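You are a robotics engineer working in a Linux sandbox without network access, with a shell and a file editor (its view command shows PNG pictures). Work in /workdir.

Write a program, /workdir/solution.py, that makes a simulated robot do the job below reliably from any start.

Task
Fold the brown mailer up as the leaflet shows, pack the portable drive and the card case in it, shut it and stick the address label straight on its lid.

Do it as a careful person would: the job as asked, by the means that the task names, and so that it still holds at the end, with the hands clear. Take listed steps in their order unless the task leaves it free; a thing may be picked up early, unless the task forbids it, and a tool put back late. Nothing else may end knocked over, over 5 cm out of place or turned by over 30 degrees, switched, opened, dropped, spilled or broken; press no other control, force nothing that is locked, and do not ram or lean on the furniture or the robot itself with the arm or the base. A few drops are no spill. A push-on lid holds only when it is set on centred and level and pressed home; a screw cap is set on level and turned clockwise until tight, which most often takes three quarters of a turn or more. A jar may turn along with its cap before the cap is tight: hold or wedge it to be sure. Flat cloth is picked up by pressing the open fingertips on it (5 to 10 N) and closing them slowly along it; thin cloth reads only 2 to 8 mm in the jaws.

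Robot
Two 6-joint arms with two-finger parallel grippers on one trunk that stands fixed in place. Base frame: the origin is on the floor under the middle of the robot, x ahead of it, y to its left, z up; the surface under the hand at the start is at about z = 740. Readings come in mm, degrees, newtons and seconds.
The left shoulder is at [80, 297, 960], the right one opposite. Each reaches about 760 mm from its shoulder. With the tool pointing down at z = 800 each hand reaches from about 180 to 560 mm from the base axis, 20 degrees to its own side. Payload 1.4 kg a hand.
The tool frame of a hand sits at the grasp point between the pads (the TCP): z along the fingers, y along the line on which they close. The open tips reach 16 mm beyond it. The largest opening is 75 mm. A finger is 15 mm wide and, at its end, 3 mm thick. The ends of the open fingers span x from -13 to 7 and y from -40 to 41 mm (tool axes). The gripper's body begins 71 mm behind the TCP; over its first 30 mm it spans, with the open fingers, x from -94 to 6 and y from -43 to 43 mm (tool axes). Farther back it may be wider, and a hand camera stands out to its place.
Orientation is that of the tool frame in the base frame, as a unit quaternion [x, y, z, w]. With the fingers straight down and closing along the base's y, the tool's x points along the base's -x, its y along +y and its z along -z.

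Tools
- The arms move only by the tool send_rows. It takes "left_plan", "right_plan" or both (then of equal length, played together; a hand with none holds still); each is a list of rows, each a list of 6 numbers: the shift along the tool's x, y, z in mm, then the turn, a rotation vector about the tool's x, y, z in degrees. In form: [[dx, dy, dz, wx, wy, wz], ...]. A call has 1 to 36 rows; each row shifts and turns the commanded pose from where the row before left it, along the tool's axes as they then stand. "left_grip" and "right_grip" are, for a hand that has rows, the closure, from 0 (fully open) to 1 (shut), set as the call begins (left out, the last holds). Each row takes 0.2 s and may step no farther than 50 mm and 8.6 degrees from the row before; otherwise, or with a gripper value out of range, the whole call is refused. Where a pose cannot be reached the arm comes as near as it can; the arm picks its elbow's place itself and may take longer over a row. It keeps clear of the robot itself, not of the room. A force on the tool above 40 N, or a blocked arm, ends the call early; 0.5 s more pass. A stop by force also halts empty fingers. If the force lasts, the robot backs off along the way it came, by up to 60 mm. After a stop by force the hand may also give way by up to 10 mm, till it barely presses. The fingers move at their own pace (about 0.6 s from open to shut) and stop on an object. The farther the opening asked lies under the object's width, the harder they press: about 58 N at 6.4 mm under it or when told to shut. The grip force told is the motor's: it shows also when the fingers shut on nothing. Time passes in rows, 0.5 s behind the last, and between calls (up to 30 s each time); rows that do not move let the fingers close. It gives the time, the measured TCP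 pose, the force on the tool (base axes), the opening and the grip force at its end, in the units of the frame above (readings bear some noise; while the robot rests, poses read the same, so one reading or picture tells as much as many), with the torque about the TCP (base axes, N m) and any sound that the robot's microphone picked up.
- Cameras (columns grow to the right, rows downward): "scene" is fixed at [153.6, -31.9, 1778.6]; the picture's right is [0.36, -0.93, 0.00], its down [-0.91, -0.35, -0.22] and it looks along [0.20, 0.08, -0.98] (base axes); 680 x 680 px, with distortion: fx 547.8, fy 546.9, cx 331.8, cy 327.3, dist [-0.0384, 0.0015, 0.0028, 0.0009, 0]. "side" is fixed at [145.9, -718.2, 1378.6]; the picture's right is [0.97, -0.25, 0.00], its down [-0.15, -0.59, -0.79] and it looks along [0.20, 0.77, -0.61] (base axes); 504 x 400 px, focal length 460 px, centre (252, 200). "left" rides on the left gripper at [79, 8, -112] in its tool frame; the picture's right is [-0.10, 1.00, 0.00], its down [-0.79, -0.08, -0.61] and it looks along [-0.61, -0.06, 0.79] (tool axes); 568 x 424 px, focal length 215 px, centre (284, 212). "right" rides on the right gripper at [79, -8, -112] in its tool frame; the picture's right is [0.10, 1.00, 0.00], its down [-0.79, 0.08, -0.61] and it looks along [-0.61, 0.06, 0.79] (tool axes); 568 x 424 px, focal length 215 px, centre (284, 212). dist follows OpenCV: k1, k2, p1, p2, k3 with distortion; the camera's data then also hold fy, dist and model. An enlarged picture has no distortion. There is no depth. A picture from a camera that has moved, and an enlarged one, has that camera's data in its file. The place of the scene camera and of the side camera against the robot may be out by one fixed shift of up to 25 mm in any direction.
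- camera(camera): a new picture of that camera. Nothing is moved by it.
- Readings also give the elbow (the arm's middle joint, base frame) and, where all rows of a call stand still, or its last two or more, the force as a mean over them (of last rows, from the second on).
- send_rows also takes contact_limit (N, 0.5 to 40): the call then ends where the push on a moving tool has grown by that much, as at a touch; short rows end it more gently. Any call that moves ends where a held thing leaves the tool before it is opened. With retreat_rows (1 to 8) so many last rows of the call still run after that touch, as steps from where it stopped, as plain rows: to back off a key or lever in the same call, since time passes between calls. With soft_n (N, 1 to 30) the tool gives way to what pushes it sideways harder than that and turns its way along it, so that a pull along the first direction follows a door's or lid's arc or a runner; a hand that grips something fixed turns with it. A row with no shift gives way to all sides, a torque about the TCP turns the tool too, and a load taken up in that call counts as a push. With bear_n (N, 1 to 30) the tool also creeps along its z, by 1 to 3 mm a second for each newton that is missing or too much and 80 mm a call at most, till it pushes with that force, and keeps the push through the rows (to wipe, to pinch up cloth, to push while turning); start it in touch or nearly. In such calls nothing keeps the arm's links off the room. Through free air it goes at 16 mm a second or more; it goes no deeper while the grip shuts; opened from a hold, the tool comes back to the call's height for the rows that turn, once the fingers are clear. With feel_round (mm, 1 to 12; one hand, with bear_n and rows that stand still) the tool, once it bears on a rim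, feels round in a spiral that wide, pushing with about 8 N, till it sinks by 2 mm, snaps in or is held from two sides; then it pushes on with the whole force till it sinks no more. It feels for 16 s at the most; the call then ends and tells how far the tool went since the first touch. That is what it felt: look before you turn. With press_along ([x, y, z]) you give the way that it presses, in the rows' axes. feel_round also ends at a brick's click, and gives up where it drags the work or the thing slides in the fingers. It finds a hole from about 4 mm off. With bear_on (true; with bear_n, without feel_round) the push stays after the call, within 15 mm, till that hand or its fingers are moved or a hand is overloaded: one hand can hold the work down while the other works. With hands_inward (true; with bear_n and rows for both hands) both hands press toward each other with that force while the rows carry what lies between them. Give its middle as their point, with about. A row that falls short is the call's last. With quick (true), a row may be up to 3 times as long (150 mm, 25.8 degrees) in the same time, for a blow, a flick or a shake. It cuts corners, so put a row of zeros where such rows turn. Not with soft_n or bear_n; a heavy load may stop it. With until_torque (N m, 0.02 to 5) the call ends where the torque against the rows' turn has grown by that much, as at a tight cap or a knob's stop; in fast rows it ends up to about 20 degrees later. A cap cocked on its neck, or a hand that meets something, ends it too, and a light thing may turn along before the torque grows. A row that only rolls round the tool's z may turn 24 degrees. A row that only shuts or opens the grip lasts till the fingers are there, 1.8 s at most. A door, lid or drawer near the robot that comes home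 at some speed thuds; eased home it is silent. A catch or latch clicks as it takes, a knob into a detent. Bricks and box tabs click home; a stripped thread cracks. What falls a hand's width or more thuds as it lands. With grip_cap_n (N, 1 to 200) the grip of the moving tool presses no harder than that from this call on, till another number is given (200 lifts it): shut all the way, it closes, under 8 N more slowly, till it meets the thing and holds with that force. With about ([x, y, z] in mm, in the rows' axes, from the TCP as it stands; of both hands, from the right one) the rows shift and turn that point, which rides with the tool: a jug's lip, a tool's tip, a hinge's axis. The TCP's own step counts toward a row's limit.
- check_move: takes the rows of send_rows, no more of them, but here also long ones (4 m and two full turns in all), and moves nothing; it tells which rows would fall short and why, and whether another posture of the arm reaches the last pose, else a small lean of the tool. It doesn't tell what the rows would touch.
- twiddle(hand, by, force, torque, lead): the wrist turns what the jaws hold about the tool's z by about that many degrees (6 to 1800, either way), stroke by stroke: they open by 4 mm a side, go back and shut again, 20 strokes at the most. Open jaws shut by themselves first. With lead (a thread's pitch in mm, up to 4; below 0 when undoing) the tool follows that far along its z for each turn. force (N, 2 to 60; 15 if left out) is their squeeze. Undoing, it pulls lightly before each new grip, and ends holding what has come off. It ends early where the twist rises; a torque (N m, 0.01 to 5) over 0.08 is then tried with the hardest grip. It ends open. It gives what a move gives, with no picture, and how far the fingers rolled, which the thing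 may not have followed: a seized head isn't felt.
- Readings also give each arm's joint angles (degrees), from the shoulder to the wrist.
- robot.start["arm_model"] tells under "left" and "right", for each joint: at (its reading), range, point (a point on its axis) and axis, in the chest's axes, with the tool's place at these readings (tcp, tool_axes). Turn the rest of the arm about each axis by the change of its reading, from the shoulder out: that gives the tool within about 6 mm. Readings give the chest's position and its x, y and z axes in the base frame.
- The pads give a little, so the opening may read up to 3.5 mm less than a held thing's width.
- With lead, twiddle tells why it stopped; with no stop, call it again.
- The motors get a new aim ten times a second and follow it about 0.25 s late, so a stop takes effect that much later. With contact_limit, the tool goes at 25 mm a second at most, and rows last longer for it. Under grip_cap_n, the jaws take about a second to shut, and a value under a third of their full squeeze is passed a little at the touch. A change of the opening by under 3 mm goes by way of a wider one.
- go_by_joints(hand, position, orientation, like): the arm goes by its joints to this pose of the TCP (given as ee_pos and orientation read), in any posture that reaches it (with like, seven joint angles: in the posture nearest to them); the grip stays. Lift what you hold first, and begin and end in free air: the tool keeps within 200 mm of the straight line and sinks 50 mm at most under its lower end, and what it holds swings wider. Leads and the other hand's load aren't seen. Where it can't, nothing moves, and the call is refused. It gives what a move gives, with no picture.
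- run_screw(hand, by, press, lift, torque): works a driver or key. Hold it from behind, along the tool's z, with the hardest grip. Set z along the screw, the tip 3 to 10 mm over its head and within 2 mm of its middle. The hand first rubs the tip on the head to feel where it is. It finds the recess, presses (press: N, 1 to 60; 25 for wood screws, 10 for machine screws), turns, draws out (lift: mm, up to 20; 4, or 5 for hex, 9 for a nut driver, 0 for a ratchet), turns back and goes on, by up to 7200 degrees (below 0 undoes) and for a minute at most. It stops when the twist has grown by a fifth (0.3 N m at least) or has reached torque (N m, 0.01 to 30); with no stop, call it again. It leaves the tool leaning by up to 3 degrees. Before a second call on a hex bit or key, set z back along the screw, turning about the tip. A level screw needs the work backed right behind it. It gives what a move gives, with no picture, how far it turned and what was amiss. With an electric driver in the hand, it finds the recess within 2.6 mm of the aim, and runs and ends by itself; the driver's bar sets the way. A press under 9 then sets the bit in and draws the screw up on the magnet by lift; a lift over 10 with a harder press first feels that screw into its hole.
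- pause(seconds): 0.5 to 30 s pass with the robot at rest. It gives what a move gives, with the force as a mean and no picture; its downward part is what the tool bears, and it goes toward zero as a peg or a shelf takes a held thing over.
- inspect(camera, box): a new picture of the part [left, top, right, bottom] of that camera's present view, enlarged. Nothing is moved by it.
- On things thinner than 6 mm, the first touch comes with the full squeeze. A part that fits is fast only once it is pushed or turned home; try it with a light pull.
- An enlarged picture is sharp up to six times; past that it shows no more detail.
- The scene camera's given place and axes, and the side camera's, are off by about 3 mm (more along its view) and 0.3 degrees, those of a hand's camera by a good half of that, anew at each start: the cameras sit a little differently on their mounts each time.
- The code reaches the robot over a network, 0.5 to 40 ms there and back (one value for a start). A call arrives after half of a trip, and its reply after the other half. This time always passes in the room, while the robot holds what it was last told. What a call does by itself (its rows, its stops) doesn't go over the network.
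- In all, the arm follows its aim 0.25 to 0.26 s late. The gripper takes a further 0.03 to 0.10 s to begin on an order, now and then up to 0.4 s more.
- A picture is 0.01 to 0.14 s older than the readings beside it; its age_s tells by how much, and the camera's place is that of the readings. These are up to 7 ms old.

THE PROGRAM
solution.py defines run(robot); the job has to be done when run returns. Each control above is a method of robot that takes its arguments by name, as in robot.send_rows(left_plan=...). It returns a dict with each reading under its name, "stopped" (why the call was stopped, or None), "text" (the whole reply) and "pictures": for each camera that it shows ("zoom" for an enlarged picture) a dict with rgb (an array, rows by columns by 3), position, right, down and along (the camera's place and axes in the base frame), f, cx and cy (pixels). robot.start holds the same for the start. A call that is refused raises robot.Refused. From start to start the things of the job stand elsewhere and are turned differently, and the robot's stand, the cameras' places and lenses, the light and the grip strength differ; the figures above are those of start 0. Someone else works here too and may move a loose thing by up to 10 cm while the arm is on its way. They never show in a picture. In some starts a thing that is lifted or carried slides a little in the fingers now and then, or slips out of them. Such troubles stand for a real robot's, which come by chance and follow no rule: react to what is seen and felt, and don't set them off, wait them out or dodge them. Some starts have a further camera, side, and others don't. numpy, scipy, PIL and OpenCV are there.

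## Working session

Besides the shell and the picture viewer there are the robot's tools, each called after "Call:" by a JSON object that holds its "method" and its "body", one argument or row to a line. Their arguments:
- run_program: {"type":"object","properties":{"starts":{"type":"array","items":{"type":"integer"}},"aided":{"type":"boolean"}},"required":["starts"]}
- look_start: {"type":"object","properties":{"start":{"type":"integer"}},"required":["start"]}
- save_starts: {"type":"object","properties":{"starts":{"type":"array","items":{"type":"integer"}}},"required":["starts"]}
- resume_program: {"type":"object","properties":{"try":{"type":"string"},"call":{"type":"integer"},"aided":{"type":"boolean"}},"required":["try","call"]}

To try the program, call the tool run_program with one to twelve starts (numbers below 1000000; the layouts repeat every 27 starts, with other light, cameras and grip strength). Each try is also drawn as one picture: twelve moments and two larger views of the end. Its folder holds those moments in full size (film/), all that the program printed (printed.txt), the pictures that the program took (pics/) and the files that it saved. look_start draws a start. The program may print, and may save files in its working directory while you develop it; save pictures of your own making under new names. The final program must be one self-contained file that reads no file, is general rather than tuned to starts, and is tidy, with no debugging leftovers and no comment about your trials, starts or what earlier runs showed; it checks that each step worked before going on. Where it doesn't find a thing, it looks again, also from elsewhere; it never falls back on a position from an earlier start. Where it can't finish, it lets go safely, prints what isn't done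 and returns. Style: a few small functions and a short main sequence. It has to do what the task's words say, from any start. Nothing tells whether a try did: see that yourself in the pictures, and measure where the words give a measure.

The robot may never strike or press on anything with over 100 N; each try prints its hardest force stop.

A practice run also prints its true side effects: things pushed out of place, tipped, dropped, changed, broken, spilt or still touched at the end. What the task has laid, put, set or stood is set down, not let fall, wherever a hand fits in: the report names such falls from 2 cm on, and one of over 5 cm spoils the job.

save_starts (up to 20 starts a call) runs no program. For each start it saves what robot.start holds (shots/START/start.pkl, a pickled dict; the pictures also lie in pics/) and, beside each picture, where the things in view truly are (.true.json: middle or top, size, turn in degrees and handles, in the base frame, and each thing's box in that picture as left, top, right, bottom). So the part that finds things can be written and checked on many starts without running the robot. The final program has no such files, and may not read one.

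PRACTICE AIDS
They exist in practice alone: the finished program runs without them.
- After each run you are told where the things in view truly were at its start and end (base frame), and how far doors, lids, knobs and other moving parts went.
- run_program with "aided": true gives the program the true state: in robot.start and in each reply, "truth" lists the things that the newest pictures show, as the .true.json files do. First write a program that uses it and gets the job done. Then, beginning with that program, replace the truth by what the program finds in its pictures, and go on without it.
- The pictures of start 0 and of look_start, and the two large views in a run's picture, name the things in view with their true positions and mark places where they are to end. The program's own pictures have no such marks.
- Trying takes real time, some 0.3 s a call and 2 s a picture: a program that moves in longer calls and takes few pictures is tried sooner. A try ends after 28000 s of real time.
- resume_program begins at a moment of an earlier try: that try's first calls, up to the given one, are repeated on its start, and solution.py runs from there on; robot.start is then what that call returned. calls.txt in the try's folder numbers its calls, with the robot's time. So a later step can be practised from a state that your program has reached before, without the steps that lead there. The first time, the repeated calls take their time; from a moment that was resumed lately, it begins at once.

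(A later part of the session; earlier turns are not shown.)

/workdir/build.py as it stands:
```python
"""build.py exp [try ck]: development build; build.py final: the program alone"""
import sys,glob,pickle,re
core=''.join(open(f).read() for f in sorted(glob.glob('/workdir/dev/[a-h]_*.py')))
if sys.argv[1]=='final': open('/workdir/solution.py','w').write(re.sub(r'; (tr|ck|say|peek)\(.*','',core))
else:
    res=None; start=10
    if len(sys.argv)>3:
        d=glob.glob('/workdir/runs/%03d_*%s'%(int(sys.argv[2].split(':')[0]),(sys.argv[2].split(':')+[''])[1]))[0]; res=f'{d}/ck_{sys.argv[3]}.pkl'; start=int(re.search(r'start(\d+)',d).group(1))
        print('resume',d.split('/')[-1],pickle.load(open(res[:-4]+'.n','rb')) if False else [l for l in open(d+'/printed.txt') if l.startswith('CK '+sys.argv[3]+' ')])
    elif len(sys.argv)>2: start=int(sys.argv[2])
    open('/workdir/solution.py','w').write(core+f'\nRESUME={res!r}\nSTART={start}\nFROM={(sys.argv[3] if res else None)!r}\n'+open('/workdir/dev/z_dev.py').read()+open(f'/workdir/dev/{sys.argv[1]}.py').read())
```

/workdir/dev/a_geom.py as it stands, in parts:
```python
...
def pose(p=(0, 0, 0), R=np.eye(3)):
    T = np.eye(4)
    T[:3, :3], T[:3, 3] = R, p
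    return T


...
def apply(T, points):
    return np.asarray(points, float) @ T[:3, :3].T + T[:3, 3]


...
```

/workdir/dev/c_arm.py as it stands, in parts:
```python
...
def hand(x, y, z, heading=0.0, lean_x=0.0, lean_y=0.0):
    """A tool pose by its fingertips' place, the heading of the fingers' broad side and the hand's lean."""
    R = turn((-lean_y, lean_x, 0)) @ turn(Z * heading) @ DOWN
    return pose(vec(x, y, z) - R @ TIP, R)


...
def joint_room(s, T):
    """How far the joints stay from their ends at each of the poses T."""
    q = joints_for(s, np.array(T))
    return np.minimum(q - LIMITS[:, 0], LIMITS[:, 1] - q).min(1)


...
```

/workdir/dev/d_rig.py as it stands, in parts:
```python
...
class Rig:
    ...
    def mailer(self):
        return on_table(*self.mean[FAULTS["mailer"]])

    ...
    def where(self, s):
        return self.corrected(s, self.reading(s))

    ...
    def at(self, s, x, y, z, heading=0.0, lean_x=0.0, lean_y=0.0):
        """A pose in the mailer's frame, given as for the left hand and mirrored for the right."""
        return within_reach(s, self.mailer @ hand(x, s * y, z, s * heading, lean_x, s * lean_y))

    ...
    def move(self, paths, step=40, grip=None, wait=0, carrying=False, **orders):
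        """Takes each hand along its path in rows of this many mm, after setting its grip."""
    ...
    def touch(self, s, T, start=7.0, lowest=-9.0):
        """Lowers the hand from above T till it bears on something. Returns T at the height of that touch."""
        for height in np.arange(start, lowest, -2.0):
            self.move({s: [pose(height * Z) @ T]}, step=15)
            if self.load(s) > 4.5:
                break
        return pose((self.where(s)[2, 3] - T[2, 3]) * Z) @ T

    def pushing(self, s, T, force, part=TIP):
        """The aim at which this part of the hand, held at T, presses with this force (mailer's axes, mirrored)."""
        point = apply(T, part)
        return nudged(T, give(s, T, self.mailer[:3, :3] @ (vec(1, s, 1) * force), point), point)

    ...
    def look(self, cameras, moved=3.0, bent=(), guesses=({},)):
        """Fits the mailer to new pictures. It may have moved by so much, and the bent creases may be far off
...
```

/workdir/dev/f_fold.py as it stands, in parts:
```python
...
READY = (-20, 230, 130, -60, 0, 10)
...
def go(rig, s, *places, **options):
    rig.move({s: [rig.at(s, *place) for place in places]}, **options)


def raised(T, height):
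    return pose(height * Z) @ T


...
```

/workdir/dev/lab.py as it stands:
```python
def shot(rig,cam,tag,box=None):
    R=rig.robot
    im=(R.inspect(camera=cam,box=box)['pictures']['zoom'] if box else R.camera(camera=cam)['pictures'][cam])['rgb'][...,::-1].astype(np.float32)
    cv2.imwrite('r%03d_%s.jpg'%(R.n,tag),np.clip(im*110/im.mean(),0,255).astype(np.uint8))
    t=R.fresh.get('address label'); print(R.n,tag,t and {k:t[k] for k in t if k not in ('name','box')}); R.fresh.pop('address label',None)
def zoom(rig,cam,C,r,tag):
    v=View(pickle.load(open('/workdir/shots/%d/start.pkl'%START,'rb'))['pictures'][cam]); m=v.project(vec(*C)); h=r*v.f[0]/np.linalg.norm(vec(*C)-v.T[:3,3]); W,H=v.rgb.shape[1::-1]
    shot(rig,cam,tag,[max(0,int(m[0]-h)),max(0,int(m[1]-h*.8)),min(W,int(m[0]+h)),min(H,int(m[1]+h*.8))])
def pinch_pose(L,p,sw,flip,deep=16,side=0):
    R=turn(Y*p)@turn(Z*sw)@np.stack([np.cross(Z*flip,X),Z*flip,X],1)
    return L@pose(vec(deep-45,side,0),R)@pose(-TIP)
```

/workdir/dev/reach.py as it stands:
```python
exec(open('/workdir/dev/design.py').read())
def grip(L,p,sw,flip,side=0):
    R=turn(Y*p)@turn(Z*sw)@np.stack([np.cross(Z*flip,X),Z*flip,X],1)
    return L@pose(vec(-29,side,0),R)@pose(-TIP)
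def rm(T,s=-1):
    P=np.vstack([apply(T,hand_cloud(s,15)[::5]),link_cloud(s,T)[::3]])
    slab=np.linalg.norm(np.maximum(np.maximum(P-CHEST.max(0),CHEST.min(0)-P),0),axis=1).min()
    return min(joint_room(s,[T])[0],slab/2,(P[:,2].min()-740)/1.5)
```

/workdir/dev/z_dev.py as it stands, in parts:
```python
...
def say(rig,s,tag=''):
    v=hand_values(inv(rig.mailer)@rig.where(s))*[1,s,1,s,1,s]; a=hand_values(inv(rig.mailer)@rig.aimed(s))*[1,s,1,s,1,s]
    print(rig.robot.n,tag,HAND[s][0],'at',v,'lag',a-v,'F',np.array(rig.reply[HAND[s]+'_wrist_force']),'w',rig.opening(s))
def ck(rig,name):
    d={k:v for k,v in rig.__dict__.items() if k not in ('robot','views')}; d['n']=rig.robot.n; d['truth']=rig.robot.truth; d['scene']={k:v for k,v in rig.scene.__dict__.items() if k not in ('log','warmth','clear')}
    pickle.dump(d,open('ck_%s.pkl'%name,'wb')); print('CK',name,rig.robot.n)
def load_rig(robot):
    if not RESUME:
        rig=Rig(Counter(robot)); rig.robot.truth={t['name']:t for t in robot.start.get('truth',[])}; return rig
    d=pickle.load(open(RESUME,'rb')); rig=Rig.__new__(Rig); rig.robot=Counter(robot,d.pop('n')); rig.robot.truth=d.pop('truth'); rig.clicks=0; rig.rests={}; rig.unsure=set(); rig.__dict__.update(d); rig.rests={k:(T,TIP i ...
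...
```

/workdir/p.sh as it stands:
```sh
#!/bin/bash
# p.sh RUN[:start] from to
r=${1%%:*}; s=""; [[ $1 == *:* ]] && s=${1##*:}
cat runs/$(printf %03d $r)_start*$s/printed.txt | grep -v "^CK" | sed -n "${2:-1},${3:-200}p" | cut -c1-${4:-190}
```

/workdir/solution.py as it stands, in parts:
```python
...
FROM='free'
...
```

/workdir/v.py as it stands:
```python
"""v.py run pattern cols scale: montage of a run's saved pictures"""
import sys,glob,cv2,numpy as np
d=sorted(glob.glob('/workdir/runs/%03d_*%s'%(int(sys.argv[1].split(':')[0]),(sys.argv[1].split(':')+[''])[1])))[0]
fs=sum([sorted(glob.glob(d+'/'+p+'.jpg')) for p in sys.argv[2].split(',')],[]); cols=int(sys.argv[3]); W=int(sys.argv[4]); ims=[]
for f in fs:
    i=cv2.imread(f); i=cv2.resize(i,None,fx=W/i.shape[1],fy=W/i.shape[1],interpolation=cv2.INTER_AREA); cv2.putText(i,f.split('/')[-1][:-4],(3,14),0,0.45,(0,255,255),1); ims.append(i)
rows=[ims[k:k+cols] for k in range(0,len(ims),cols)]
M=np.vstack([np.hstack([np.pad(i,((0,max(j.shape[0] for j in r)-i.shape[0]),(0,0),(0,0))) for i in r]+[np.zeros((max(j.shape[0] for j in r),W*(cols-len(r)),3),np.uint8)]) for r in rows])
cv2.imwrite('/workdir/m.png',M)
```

Call:
{"method": "resume_program", "body": {
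  "try": "073_start10",
  "call": 460,
  "aided": true
}}

```text
start 10: the program ran to its end; ended at 838 s after 26 calls; force stops 0; side effects: rp label is still touched; picture: runs/075_start10/film.png
truly, at the start (base frame, mm): brown mailer middle [397.0, -44.0, 741.0], turned -90.0 degrees; portable drive middle [362.0, 283.0, 749.0], turned -15.0 degrees; brown mailer inside top [401.0, -44.0, 743.0], turned -90.0 degrees; card case middle [584.0, 210.0, 748.0], turned 147.0 degrees; address label middle [527.0, -394.0, 815.0], turned -88.0 degrees; brown mailer right front ear middle [304.0, -166.0, 741.0], turned to -0.0 degrees (shut 90.0, open 0.0); brown mailer front wall middle [304.0, -44.0, 741.0], turned to 0.0 degrees (shut 90.0, open 0.0); brown mailer right outer wall middle [396.0, -174.0, 741.0], turned to 0.0 degrees (shut 90.0, open 0.0); brown mailer right wall top middle [396.0, -209.0, 741.0], turned to 0.0 degrees (shut 90.0, open 0.0); brown mailer right inner wall middle [395.0, -243.0, 741.0], turned to 0.0 degrees (shut 90.0, open 0.0); brown mailer right back ear middle [488.0, -167.0, 741.0], turned to 0.0 degrees (shut 90.0, open 0.0); brown mailer back wall middle [490.0, -45.0, 741.0], turned to -0.0 degrees (shut 90.0, open 0.0); brown mailer left front ear middle [306.0, 79.0, 741.0], turned to -0.0 degrees (shut 90.0, open 0.0); brown mailer left outer wall middle [397.0, 86.0, 741.0], turned to 0.0 degrees (shut 90.0, open 0.0); brown mailer left wall top middle [397.0, 121.0, 741.0], turned to 0.0 degrees (shut 90.0, open 0.0); brown mailer right lid wing middle [581.0, -156.0, 741.0], turned to 0.0 degrees (shut 90.0, open 0.0)
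truly, at the end (base frame, mm): address label middle [432.0, -392.0, 849.0], turned -89.0 degrees; brown mailer left wall top middle [488.0, 34.0, 805.0], turned to 87.4 degrees (shut 90.0, open 0.0); brown mailer left outer wall middle [487.0, 38.0, 773.0], turned to 89.6 degrees (shut 90.0, open 0.0); brown mailer left inner wall middle [488.0, 31.0, 774.0], turned to 92.0 degrees (shut 90.0, open 0.0); brown mailer left lid wing middle [487.0, 22.0, 783.0], turned to 100.2 degrees (shut 90.0, open 0.0); label feeder middle [565.0, -393.0, 777.0], turned -89.0 degrees; purple receipt tray middle [385.0, -580.0, 757.0], turned 0.0 degrees; brown mailer lid middle [495.0, -61.0, 806.0], turned to 87.2 degrees (shut 90.0, open 0.0); brown mailer tuck flap middle [435.0, -65.0, 780.0], turned to 91.6 degrees (shut 90.0, open 0.0); brown mailer front wall middle [430.0, -65.0, 773.0], turned to 84.6 degrees (shut 90.0, open 0.0); brown mailer back wall middle [555.0, -56.0, 773.0], turned to 91.2 degrees (shut 90.0, open 0.0); white receipt tray middle [570.0, -580.0, 757.0], turned 0.0 degrees; brown mailer right wall top middle [501.0, -155.0, 805.0], turned to 89.5 degrees (shut 90.0, open 0.0); brown mailer right outer wall middle [502.0, -159.0, 773.0], turned to 89.6 degrees (shut 90.0, open 0.0); brown mailer right inner wall middle [501.0, -152.0, 774.0], turned to 89.8 degrees (shut 90.0, open 0.0); yellow tab middle [335.0, -736.0, 751.0], turned -90.0 degrees
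truly, parts that move: brown mailer right front ear turns from 90 (shut) to 0 (open) degrees: -0 at the start, -0 to 89.5 on the way, 89.5 at the end; brown mailer front wall turns from 90 (shut) to 0 (open) degrees: 0 at the start, 0 to 84.6 on the way, 84.6 at the end; brown mailer right outer wall turns from 90 (shut) to 0 (open) degrees: 0 at the start, 0 to 89.6 on the way, 89.6 at the end; brown mailer right wall top turns from 90 (shut) to 0 (open) degrees: 0 at the start, 0 to 89.5 on the way, 89.5 at the end; brown mailer right inner wall turns from 90 (shut) to 0 (open) degrees: 0 at the start, 0 to 89.8 on the way, 89.8 at the end; brown mailer right back ear turns from 90 (shut) to 0 (open) degrees: 0 at the start, 0 to 0 on the way, 0 at the end; brown mailer back wall turns from 90 (shut) to 0 (open) degrees: -0 at the start, -0 to 91.2 on the way, 91.2 at the end; brown mailer left front ear turns from 90 (shut) to 0 (open) degrees: -0 at the start, -0 to 89.5 on the way, 89.5 at the end
463 look q0.65 box 418 -64 -10 err -2 -2 0 front=85 back=92/? lid=87 flap=92 feL=90 beL=90/? wL=100 oL=90 tL=87 iL=92 feR=90 beR=89/? wR=101 oR=90 tR=90 iR=90
465 pushed l at [  1.   -7.8  46.7  14.7 -29.1  -7. ] lag [ 0.   3.5 -1.4  0.2  0.2 -0.7] F [-2.4  2.9  0.1] w 75.1
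470 look q0.77 box 493 -63 4 err -1 -2 0 front=86/? back=92/? lid=87 flap=92 feL=90 beL=90/? wL=100 oL=90 tL=87 iL=92 feR=90 beR=89/? wR=101 oR=90 tR=90 iR=90
CK pushed 470
[ 498.  -395.   815.   -75.9  -58.1  -26.4] [[-33.8  40.5 124.8 -32.3 -49.7  64.8]]
472 before {'centre': [527.0, -394.0, 815.0], 'size': [70.0, 90.0, 0.0], 'yaw': -88.0, 'tilt': 0, 'foot_top_z': [814.0, 816.0]}
474 round {'centre': [527.0, -394.0, 815.0], 'size': [70.0, 90.0, 0.0], 'yaw': -88.0, 'tilt': 0, 'foot_top_z': [814.0, 816.0]}
475 round {'centre': [527.0, -394.0, 815.0], 'size': [70.0, 90.0, 0.0], 'yaw': -88.0, 'tilt': 0, 'foot_top_z': [814.0, 816.0]}
476 shut r at [-21.  334.4  80.6  80.  -60.6  22.2] lag [ 0.9 -2.6 -5.8  0.2  0.7 -0.3] F [ 1.4 -0.7  1.3] w 0.2
477 shut {'centre': [528.0, -394.0, 822.0], 'size': [70.0, 90.0, 0.0], 'yaw': -89.0, 'tilt': 0, 'foot_top_z': [815.0, 829.0]}
CK pinched 477
478 pull r at [-30.3 334.   82.8  80.6 -60.1  21.8] lag [ 0.3 -2.9 -3.  -0.4  0.2  0.1] F [ 1.2 -0.3 -1.3] w 0.2
479 pull10 {'centre': [519.0, -393.0, 823.0], 'size': [70.0, 90.0, 0.0], 'yaw': -89.0, 'tilt': 3, 'foot_top_z': [815.0, 831.0]}
480 pull r at [-50.5 331.8  91.   80.8 -60.   21.4] lag [ 0.5 -2.3 -1.1 -0.6  0.   0.5] F [ 0.7  0.1 -1.2] w 0.2
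481 pull30 {'centre': [498.0, -392.0, 827.0], 'size': [70.0, 90.0, 0.0], 'yaw': -89.0, 'tilt': 14, 'foot_top_z': [815.0, 840.0]}
482 pull r at [-81.3 328.6 106.   80.7 -59.7  21.5] lag [ 1.4 -1.2 -1.2 -0.5 -0.3  0.4] F [ 0.8  0.4 -0.3] w 0.2
483 pull60 {'centre': [465.0, -391.0, 835.0], 'size': [70.0, 90.0, 0.0], 'yaw': -89.0, 'tilt': 27, 'foot_top_z': [815.0, 855.0]}
484 pull r at [-110.7  326.9  125.2   80.8  -60.    21.5] lag [ 0.9 -1.9 -0.3 -0.6  0.   0.4] F [ 0.   0.4 -0.6] w 0.2
485 pull90 {'centre': [432.0, -392.0, 849.0], 'size': [70.0, 90.0, 0.0], 'yaw': -89.0, 'tilt': 35, 'foot_top_z': [823.0, 874.0]}
486 held {'centre': [432.0, -392.0, 849.0], 'size': [70.0, 90.0, 0.0], 'yaw': -89.0, 'tilt': 35, 'foot_top_z': [823.0, 874.0]}
CK held 486
```

```bash
cd /workdir; python3 v.py 75 'r47*,r48*' 3 500
```

```text
(no output)
```

View /workdir/m.png

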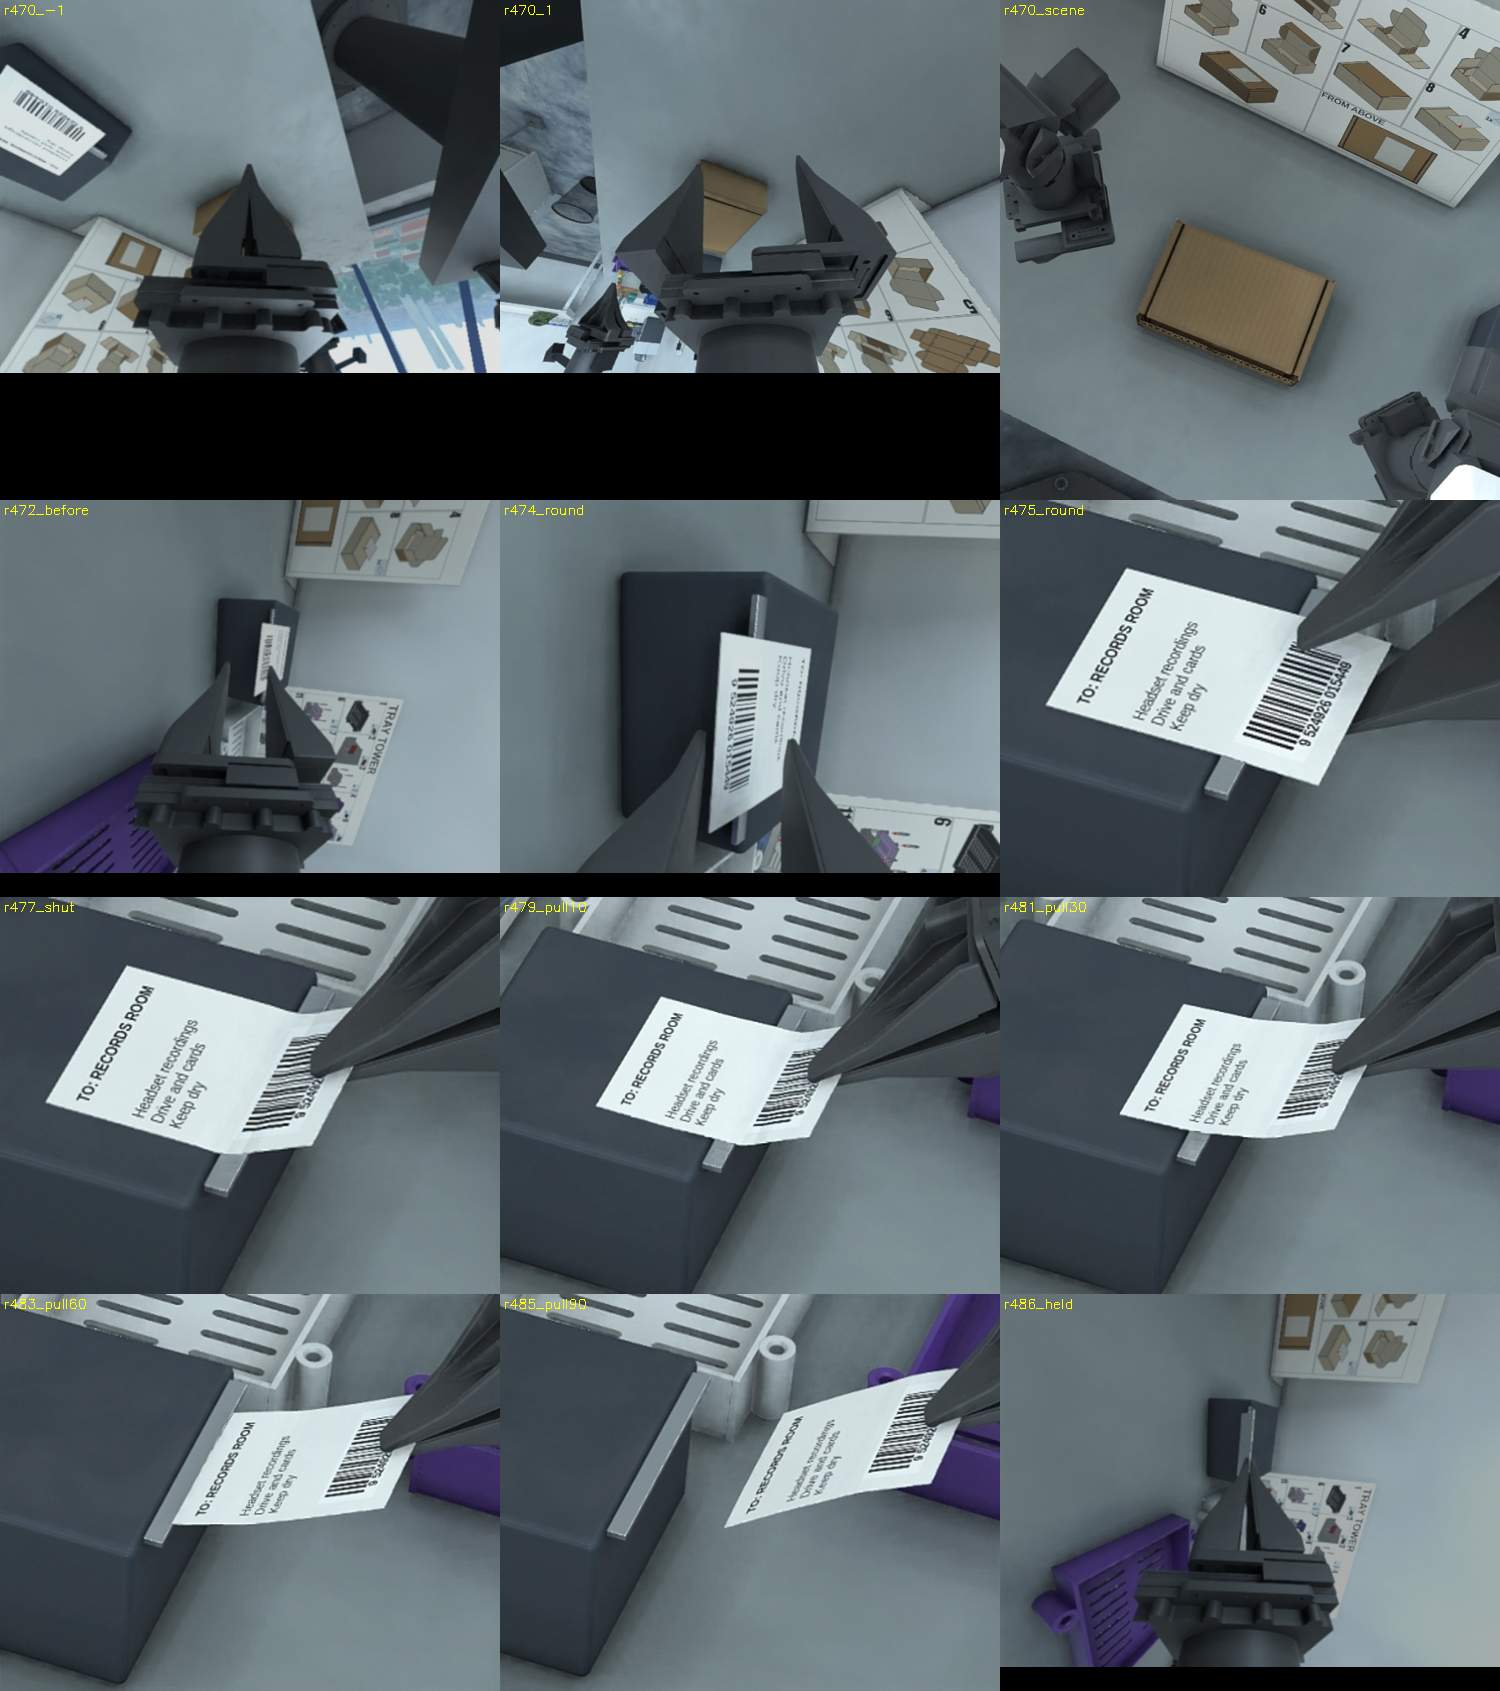

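```bash
cd /workdir; cat > dev/l3.py <<'E'
exec(open('/workdir/dev/lab.py').read())
def lab(rig,tag,cams=('side',)):
    C=apply(rig.mailer,(-10,-20,75))
    for c in cams:
        if c in ('side','scene'): zoom(rig,c,C,95,tag+c)
        else: shot(rig,c,tag+c)
def run(robot):
    rig=load_rig(robot); s=-1
    L=rig.mailer@pose((0,-20,66.5))
    def held(back,up,p=28): return pose(apply(L,(45-back,0,up))-apply(L,(-29,0,0)))@pinch_pose(L,p,20,1)
    if FROM=='held':
        rig.move({s:[held(75,100),held(60,55)]},step=20,carrying=True); say(rig,s,'hover'); lab(rig,'hover',('side','scene','left','right')); ck(rig,'hover')
    for back,up in ((61,42),(65,32),(69,21),(72,11),(73,5)):
        rig.move({s:[held(back,up)]},step=4,carrying=True); say(rig,s,'lay'); lab(rig,'lay%d'%up)
    go(rig,1,(25,30,130,0,8,20),(25,-20,95,0,8,12),grip=1-36/75)
    T=rig.touch(1,rig.at(1,25,-20,66,0,8,0)); rig.move({1:[rig.pushing(1,T,(0,0,-9))]},step=8); say(rig,1,'press'); lab(rig,'press'); ck(rig,'pressed')
    rig.move({s:[held(73,9)]},step=4,grip=1-10/75,wait=3); say(rig,s,'open'); lab(rig,'open')
    for back,up in ((81,9),(90,10),(100,12),(120,25)):
        rig.move({s:[held(back,up)]},step=3); say(rig,s,'out'); lab(rig,'out%d'%back)
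    rig.move({s:[held(125,70),rig.at(s,*READY)]}); ck(rig,'out')
    for u in (40,0,-25,-42):
        rig.move({1:[rig.pushing(1,pose(rig.mailer[:3,0]*(u-25))@T,(np.sign(u-25)*3,0,-9))]},step=5); say(rig,1,'wipe'); lab(rig,'wipe%d'%u)
    rig.move({1:[raised(rig.where(1),60)]},step=10); go(rig,1,READY); rig.look([1,-1,'scene'],moved=6); lab(rig,'end',('side','scene'))
E
python3 build.py l3 75 held && python3 dev/mock.py | grep -v None
```

```text
resume 075_start10 ['CK held 486\n']
CK hover 491Traceback (most recent call last):
  File "/workdir/dev/mock.py", line 41, in <module>
    m=Mock(); G['run'](m); print('mock ok: %.0f s, %d calls'%(m.t,m.n))
              ~~~~~~~~^^^
  File "solution.py", line 943, in run
    T=rig.touch(1,rig.at(1,25,-20,66,0,8,0)); rig.move({1:[rig.pushing(1,T,(0,0,-9))]},step=8); say(rig,1,'press'); lab(rig,'press'); ck(rig,'pressed')
  File "/workdir/dev/mock.py", line 40, in <lambda>
    G['Rig'].touch=lambda rig,s,T,*a,**k:(rig.move({s:[T]}),T)[1]; G['Rig'].look=fake_look; G['peek']=lambda *a,**k:None; G['say']=lambda *a,**k:None; G['MOCK']=True
                                          ~~~~~~~~^^^^^^^^^
  File "solution.py", line 488, in move
    raise Stuck(f"a pose lies beyond the {HAND[s]} arm's reach")
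Stuck: a pose lies beyond the left arm's reach
```

```bash
cd /workdir; sed -i 's/go(rig,1,(25,30,130,0,8,20),(25,-20,95,0,8,12),grip=1-36\/75)/go(rig,1,(25,30,130,0,0,28),(25,-20,95,0,0,28),grip=1)/; s/rig.at(1,25,-20,66,0,8,0)/rig.at(1,25,-20,66,0,0,28)/' dev/l3.py; python3 build.py l3 75 held && python3 dev/mock.py | grep -v None
```

```text
resume 075_start10 ['CK held 486\n']
CK hover 491
CK pressed 505
CK out 516Traceback (most recent call last):
  File "/workdir/dev/mock.py", line 41, in <module>
    m=Mock(); G['run'](m); print('mock ok: %.0f s, %d calls'%(m.t,m.n))
              ~~~~~~~~^^^
  File "solution.py", line 949, in run
    rig.move({1:[rig.pushing(1,pose(rig.mailer[:3,0]*(u-25))@T,(np.sign(u-25)*3,0,-9))]},step=5); say(rig,1,'wipe'); lab(rig,'wipe%d'%u)
    ~~~~~~~~^^^^^^^^^^^^^^^^^^^^^^^^^^^^^^^^^^^^^^^^^^^^^^^^^^^^^^^^^^^^^^^^^^^^^^^^^^^^^^^^^^^^
  File "solution.py", line 488, in move
    raise Stuck(f"a pose lies beyond the {HAND[s]} arm's reach")
Stuck: a pose lies beyond the left arm's reach
```

```bash
cd /workdir; sed -i 's/0,0,28)/0,-20,28)/g' dev/l3.py; python3 build.py l3 75 held && python3 dev/mock.py | grep -v None; cat > t3.py <<'E'
exec(open("dev/reach.py").read())
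for x,y in ((535,-80),(535,-20),(535,40),(450,-80),(450,40)):
  for s in (1,-1):
    print(x,y,s,[(lx,ly,round(joint_room(s,[hand(x,y,806,0,lx,s*ly)])[0])) for lx in (0,-10,-20) for ly in (0,15,28)])
E
python3 t3.py
```

```text
resume 075_start10 ['CK held 486\n']
CK hover 491
CK pressed 505
CK out 516
mock ok: 40 s, 42 calls
535 -80 1 [(0, 0, -118), (0, 15, -80), (0, 28, -49), (-10, 0, -83), (-10, 15, -43), (-10, 28, -11), (-20, 0, -48), (-20, 15, -6), (-20, 28, 36)]
535 -80 -1 [(0, 0, -39), (0, 15, -16), (0, 28, 11), (-10, 0, 9), (-10, 15, 34), (-10, 28, 45), (-20, 0, 42), (-20, 15, 55), (-20, 28, 65)]
535 -20 1 [(0, 0, -85), (0, 15, -51), (0, 28, -26), (-10, 0, -48), (-10, 15, -13), (-10, 28, 27), (-20, 0, -11), (-20, 15, 36), (-20, 28, 52)]
535 -20 -1 [(0, 0, -65), (0, 15, -35), (0, 28, -13), (-10, 0, -27), (-10, 15, 17), (-10, 28, 37), (-20, 0, 24), (-20, 15, 47), (-20, 28, 59)]
535 40 1 [(0, 0, -56), (0, 15, -28), (0, 28, -7), (-10, 0, -17), (-10, 15, 25), (-10, 28, 41), (-20, 0, 33), (-20, 15, 51), (-20, 28, 62)]
535 40 -1 [(0, 0, -95), (0, 15, -60), (0, 28, -33), (-10, 0, -59), (-10, 15, -22), (-10, 28, 19), (-20, 0, -23), (-20, 15, 28), (-20, 28, 47)]
450 -80 1 [(0, 0, -52), (0, 15, -10), (0, 28, 35), (-10, 0, -20), (-10, 15, 35), (-10, 28, 55), (-20, 0, 24), (-20, 15, 54), (-20, 28, 69)]
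450 -80 -1 [(0, 0, 22), (0, 15, 35), (0, 28, 44), (-10, 0, 39), (-10, 15, 52), (-10, 28, 61), (-20, 0, 54), (-20, 15, 67), (-20, 28, 66)]
450 40 1 [(0, 0, 16), (0, 15, 33), (0, 28, 45), (-10, 0, 34), (-10, 15, 50), (-10, 28, 62), (-20, 0, 50), (-20, 15, 65), (-20, 28, 70)]
450 40 -1 [(0, 0, -27), (0, 15, 23), (0, 28, 42), (-10, 0, 18), (-10, 15, 43), (-10, 28, 59), (-20, 0, 38), (-20, 15, 59), (-20, 28, 75)]
```

Call:
{"method": "resume_program", "body": {
  "try": "075_start10",
  "call": 486,
  "aided": true
}}

```text
start 10: the program ran to its end; ended at 885 s after 52 calls; force stops 0; side effects: none; picture: runs/076_start10/film.png
truly, at the start (base frame, mm): brown mailer middle [397.0, -44.0, 741.0], turned -90.0 degrees; portable drive middle [362.0, 283.0, 749.0], turned -15.0 degrees; brown mailer inside top [401.0, -44.0, 743.0], turned -90.0 degrees; card case middle [584.0, 210.0, 748.0], turned 147.0 degrees; address label middle [527.0, -394.0, 815.0], turned -88.0 degrees; brown mailer right front ear middle [304.0, -166.0, 741.0], turned to -0.0 degrees (shut 90.0, open 0.0); brown mailer front wall middle [304.0, -44.0, 741.0], turned to 0.0 degrees (shut 90.0, open 0.0); brown mailer right outer wall middle [396.0, -174.0, 741.0], turned to 0.0 degrees (shut 90.0, open 0.0); brown mailer right wall top middle [396.0, -209.0, 741.0], turned to 0.0 degrees (shut 90.0, open 0.0); brown mailer right inner wall middle [395.0, -243.0, 741.0], turned to 0.0 degrees (shut 90.0, open 0.0); brown mailer right back ear middle [488.0, -167.0, 741.0], turned to 0.0 degrees (shut 90.0, open 0.0); brown mailer back wall middle [490.0, -45.0, 741.0], turned to -0.0 degrees (shut 90.0, open 0.0); brown mailer left front ear middle [306.0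, 79.0, 741.0], turned to -0.0 degrees (shut 90.0, open 0.0); brown mailer left outer wall middle [397.0, 86.0, 741.0], turned to 0.0 degrees (shut 90.0, open 0.0); brown mailer left wall top middle [397.0, 121.0, 741.0], turned to 0.0 degrees (shut 90.0, open 0.0); brown mailer right lid wing middle [581.0, -156.0, 741.0], turned to 0.0 degrees (shut 90.0, open 0.0)
truly, at the end (base frame, mm): address label middle [446.0, -88.0, 804.0], turned -87.0 degrees; brown mailer left wall top middle [437.0, 28.0, 805.0], turned to 87.3 degrees (shut 90.0, open 0.0); label feeder middle [565.0, -393.0, 777.0], turned -89.0 degrees; brown mailer right wall top middle [451.0, -162.0, 805.0], turned to 89.5 degrees (shut 90.0, open 0.0); brown mailer left outer wall middle [437.0, 31.0, 773.0], turned to 89.6 degrees (shut 90.0, open 0.0); brown mailer right outer wall middle [451.0, -165.0, 773.0], turned to 89.6 degrees (shut 90.0, open 0.0); brown mailer left inner wall middle [437.0, 24.0, 774.0], turned to 92.0 degrees (shut 90.0, open 0.0); brown mailer right inner wall middle [450.0, -158.0, 774.0], turned to 89.9 degrees (shut 90.0, open 0.0); brown mailer left lid wing middle [438.0, 16.0, 779.0], turned to 100.2 degrees (shut 90.0, open 0.0); brown mailer right lid wing middle [450.0, -149.0, 779.0], turned to 101.3 degrees (shut 90.0, open 0.0); brown mailer right front ear middle [414.0, -164.0, 774.0], turned to 89.5 degrees (shut 90.0, open 0.0); brown mailer lid middle [444.0, -67.0, 802.0], turned to 91.0 degrees (shut 90.0, open 0.0); brown mailer back wall middle [505.0, -63.0, 773.0], turned to 91.2 degrees (shut 90.0, open 0.0); brown mailer tuck flap middle [385.0, -71.0, 772.0], turned to 88.5 degrees (shut 90.0, open 0.0); brown mailer front wall middle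 [380.0, -72.0, 773.0], turned to 84.6 degrees (shut 90.0, open 0.0); white receipt tray middle [570.0, -580.0, 757.0], turned 0.0 degrees
truly, parts that move: brown mailer right front ear turns from 90 (shut) to 0 (open) degrees: -0 at the start, -0 to 89.5 on the way, 89.5 at the end; brown mailer front wall turns from 90 (shut) to 0 (open) degrees: 0 at the start, 0 to 84.6 on the way, 84.6 at the end; brown mailer right outer wall turns from 90 (shut) to 0 (open) degrees: 0 at the start, 0 to 89.6 on the way, 89.6 at the end; brown mailer right wall top turns from 90 (shut) to 0 (open) degrees: 0 at the start, 0 to 89.5 on the way, 89.5 at the end; brown mailer right inner wall turns from 90 (shut) to 0 (open) degrees: 0 at the start, 0 to 89.9 on the way, 89.9 at the end; brown mailer right back ear turns from 90 (shut) to 0 (open) degrees: 0 at the start, 0 to 0 on the way, 0 at the end; brown mailer back wall turns from 90 (shut) to 0 (open) degrees: -0 at the start, -0 to 91.2 on the way, 91.2 at the end; brown mailer left front ear turns from 90 (shut) to 0 (open) degrees: -0 at the start, -0 to 89.5 on the way, 89.5 at the end
97.0, -82.0, 812.0], 'size': [70.0, 90.0, 0.0], 'yaw': -87.0, 'tilt': 2, 'foot_top_z': [803.0, 821.0]}
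515 out r at [-37.6  21.5  76.6  78.3 -58.8  24.2] lag [ 1.9 -1.6 -1.4 -0.4 -0.1  0.1] F [ 1.3 -0.5 -0.5] w 10.2
516 out81side {'centre': [496.0, -82.0, 809.0], 'size': [70.0, 90.0, 0.0], 'yaw': -87.0, 'tilt': 2, 'foot_top_z': [803.0, 816.0]}
517 out r at [-46.4  21.7  77.7  78.2 -58.9  24.2] lag [ 1.7 -1.8 -1.5 -0.3 -0.   0.1] F [-0.4  0.9  0. ] w 10.2
518 out90side {'centre': [494.0, -82.0, 804.0], 'size': [70.0, 90.0, 0.0], 'yaw': -87.0, 'tilt': 2, 'foot_top_z': [802.0, 806.0]}
519 out r at [-55.2  22.5  79.5  78.2 -59.   24.2] lag [ 0.4 -2.5 -1.3 -0.4 -0.   0.1] F [ 0.5  0.1 -0.7] w 10.2
520 out100side {'centre': [494.0, -82.0, 804.0], 'size': [70.0, 90.0, 0.0], 'yaw': -87.0, 'tilt': 2, 'foot_top_z': [802.0, 806.0]}
521 out r at [-75.7  22.5  93.8  78.1 -59.   24.4] lag [ 1.  -2.5 -2.6 -0.3  0.1 -0.1] F [ 1.4 -0.7 -1.1] w 10.2
522 out120side {'centre': [494.0, -82.0, 804.0], 'size': [70.0, 90.0, 0.0], 'yaw': -87.0, 'tilt': 2, 'foot_top_z': [802.0, 806.0]}
CK out 523
524 wipe l at [ 40.4 -17.8  62.9  -0.3 -19.8  27.4] lag [  2.1  14.  -12.9   0.2  -0.6  -3.8] F [-3.4  0.4  4.2] w 0.1
525 wipe40side {'centre': [508.0, -80.0, 804.0], 'size': [70.0, 90.0, 0.0], 'yaw': -85.0, 'tilt': 2, 'foot_top_z': [802.0, 806.0]}
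526 wipe l at [  3.4 -21.1  63.4  -0.4 -20.8  28. ] lag [-24.5  16.2 -18.9  -0.7   5.6  -4.1] F [3.8 1.1 6.9] w 0.1
527 wipe0side {'centre': [485.0, -85.0, 804.0], 'size': [70.0, 90.0, 0.0], 'yaw': -86.0, 'tilt': 2, 'foot_top_z': [802.0, 806.0]}
528 wipe l at [-19.4 -21.2  63.   -0.6 -21.3  28.3] lag [-26.5  16.9 -18.2  -0.7   6.1  -4.4] F [ 4.5 -0.4  7.3] w 0.1
529 wipe-25side {'centre': [471.0, -89.0, 804.0], 'size': [70.0, 90.0, 0.0], 'yaw': -87.0, 'tilt': 2, 'foot_top_z': [802.0, 806.0]}
530 wipe l at [-37.  -21.6  63.1  -0.6 -21.1  28.6] lag [-25.8  17.7 -18.   -0.7   5.9  -4.8] F [ 4.  -0.7  6.3] w 0.1
531 wipe-42side {'centre': [455.0, -92.0, 804.0], 'size': [70.0, 90.0, 0.0], 'yaw': -86.0, 'tilt': 2, 'foot_top_z': [802.0, 806.0]}
536 look q0.20 box 493 -63 4 err 49 4 0 front=85 back=91 lid=85/91 flap=88 feL=90 beL=90/? wL=100 oL=90 tL=87 iL=92 feR=90 beR=89/? wR=101 oR=90 tR=90 iR=90
537 endside {'centre': [446.0, -88.0, 804.0], 'size': [70.0, 90.0, 0.0], 'yaw': -87.0, 'tilt': 2, 'foot_top_z': [802.0, 806.0]}
538 endscene {'centre': [446.0, -88.0, 804.0], 'size': [70.0, 90.0, 0.0], 'yaw': -87.0, 'tilt': 2, 'foot_top_z': [802.0, 806.0]}
```

```bash
cd /workdir; ./p.sh 76 1 24 170; python3 v.py 76 'r488*,r489*,r490*,r491*,r493*,r497*,r501*,r51[0-8]*,r53[78]*' 4 420
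```

```text
487 hover r at [-15.3  21.4 122.3  78.6 -58.9  24.1] lag [ 0.5 -1.5 -1.1 -0.7 -0.1  0.2] F [-0.8 -0.9  1.1] w 0.4
488 hoverside {'centre': [504.0, -79.0, 845.0], 'size': [70.0, 90.0, 0.0], 'yaw': -87.0, 'tilt': 36, 'foot_top_z': [819.0, 870.0]}
489 hoverscene {'centre': [505.0, -79.0, 845.0], 'size': [70.0, 90.0, 0.0], 'yaw': -87.0, 'tilt': 36, 'foot_top_z': [819.0, 870.0]}
490 hoverleft {'centre': [505.0, -79.0, 845.0], 'size': [70.0, 90.0, 0.0], 'yaw': -87.0, 'tilt': 36, 'foot_top_z': [819.0, 870.0]}
491 hoverright {'centre': [505.0, -79.0, 845.0], 'size': [70.0, 90.0, 0.0], 'yaw': -87.0, 'tilt': 36, 'foot_top_z': [819.0, 870.0]}
492 lay r at [-16.7  21.6 110.7  78.6 -58.9  24.1] lag [ 0.9 -1.6 -2.5 -0.7 -0.1  0.2] F [-0.2  0.1  0.1] w 0.4
493 lay42side {'centre': [504.0, -80.0, 833.0], 'size': [70.0, 90.0, 0.0], 'yaw': -87.0, 'tilt': 36, 'foot_top_z': [808.0, 859.0]}
494 lay r at [-20.7  21.8 100.8  78.5 -59.   24.2] lag [ 0.9 -1.8 -2.5 -0.6  0.   0.1] F [ 0.1 -1.1  0.4] w 0.4
495 lay32side {'centre': [503.0, -81.0, 828.0], 'size': [70.0, 90.0, 0.0], 'yaw': -87.0, 'tilt': 28, 'foot_top_z': [806.0, 849.0]}
496 lay r at [-24.9  21.7  90.2  78.5 -59.   24.2] lag [ 1.1 -1.7 -3.  -0.6  0.   0.1] F [ 0.7 -0.2  0.9] w 0.4
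497 lay21side {'centre': [501.0, -82.0, 822.0], 'size': [70.0, 90.0, 0.0], 'yaw': -87.0, 'tilt': 20, 'foot_top_z': [806.0, 838.0]}
498 lay r at [-28.5  21.2  79.8  78.5 -59.   24.2] lag [ 1.7 -1.3 -2.6 -0.6  0.   0.1] F [0.  0.6 0.9] w 0.4
499 lay11side {'centre': [499.0, -82.0, 817.0], 'size': [70.0, 90.0, 0.0], 'yaw': -87.0, 'tilt': 6, 'foot_top_z': [806.0, 828.0]}
500 lay r at [-29.1  21.6  75.1  78.4 -59.2  24.4] lag [ 1.4 -1.7 -3.9 -0.5  0.2 -0.1] F [0.8 0.2 1.7] w 0.4
501 lay5side {'centre': [499.0, -82.0, 815.0], 'size': [70.0, 90.0, 0.0], 'yaw': -87.0, 'tilt': 2, 'foot_top_z': [806.0, 823.0]}
511 press l at [ 25.4 -22.4  65.   -0.3 -19.7  28.4] lag [ -9.8  17.8 -17.9  -0.3   1.9  -4.6] F [-2.2  0.9  5.7] w 0.1
512 pressside {'centre': [498.0, -82.0, 814.0], 'size': [70.0, 90.0, 0.0], 'yaw': -87.0, 'tilt': 1, 'foot_top_z': [806.0, 822.0]}
513 open r at [-29.2  21.9  77.4  78.4 -59.3  24.2] lag [ 1.4 -2.  -2.2 -0.6  0.3  0.1] F [ 0.1 -0.5 -1.5] w 10.2
514 openside {'centre': [497.0, -82.0, 812.0], 'size': [70.0, 90.0, 0.0], 'yaw': -87.0, 'tilt': 2, 'foot_top_z': [803.0, 821.0]}
515 out r at [-37.6  21.5  76.6  78.3 -58.8  24.2] lag [ 1.9 -1.6 -1.4 -0.4 -0.1  0.1] F [ 1.3 -0.5 -0.5] w 10.2
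516 out81side {'centre': [496.0, -82.0, 809.0], 'size': [70.0, 90.0, 0.0], 'yaw': -87.0, 'tilt': 2, 'foot_top_z': [803.0, 816.0]}
517 out r at [-46.4  21.7  77.7  78.2 -58.9  24.2] lag [ 1.7 -1.8 -1.5 -0.3 -0.   0.1] F [-0.4  0.9  0. ] w 10.2
518 out90side {'centre': [494.0, -82.0, 804.0], 'size': [70.0, 90.0, 0.0], 'yaw': -87.0, 'tilt': 2, 'foot_top_z': [802.0, 806.0]}
519 out r at [-55.2  22.5  79.5  78.2 -59.   24.2] lag [ 0.4 -2.5 -1.3 -0.4 -0.   0.1] F [ 0.5  0.1 -0.7] w 10.2
```

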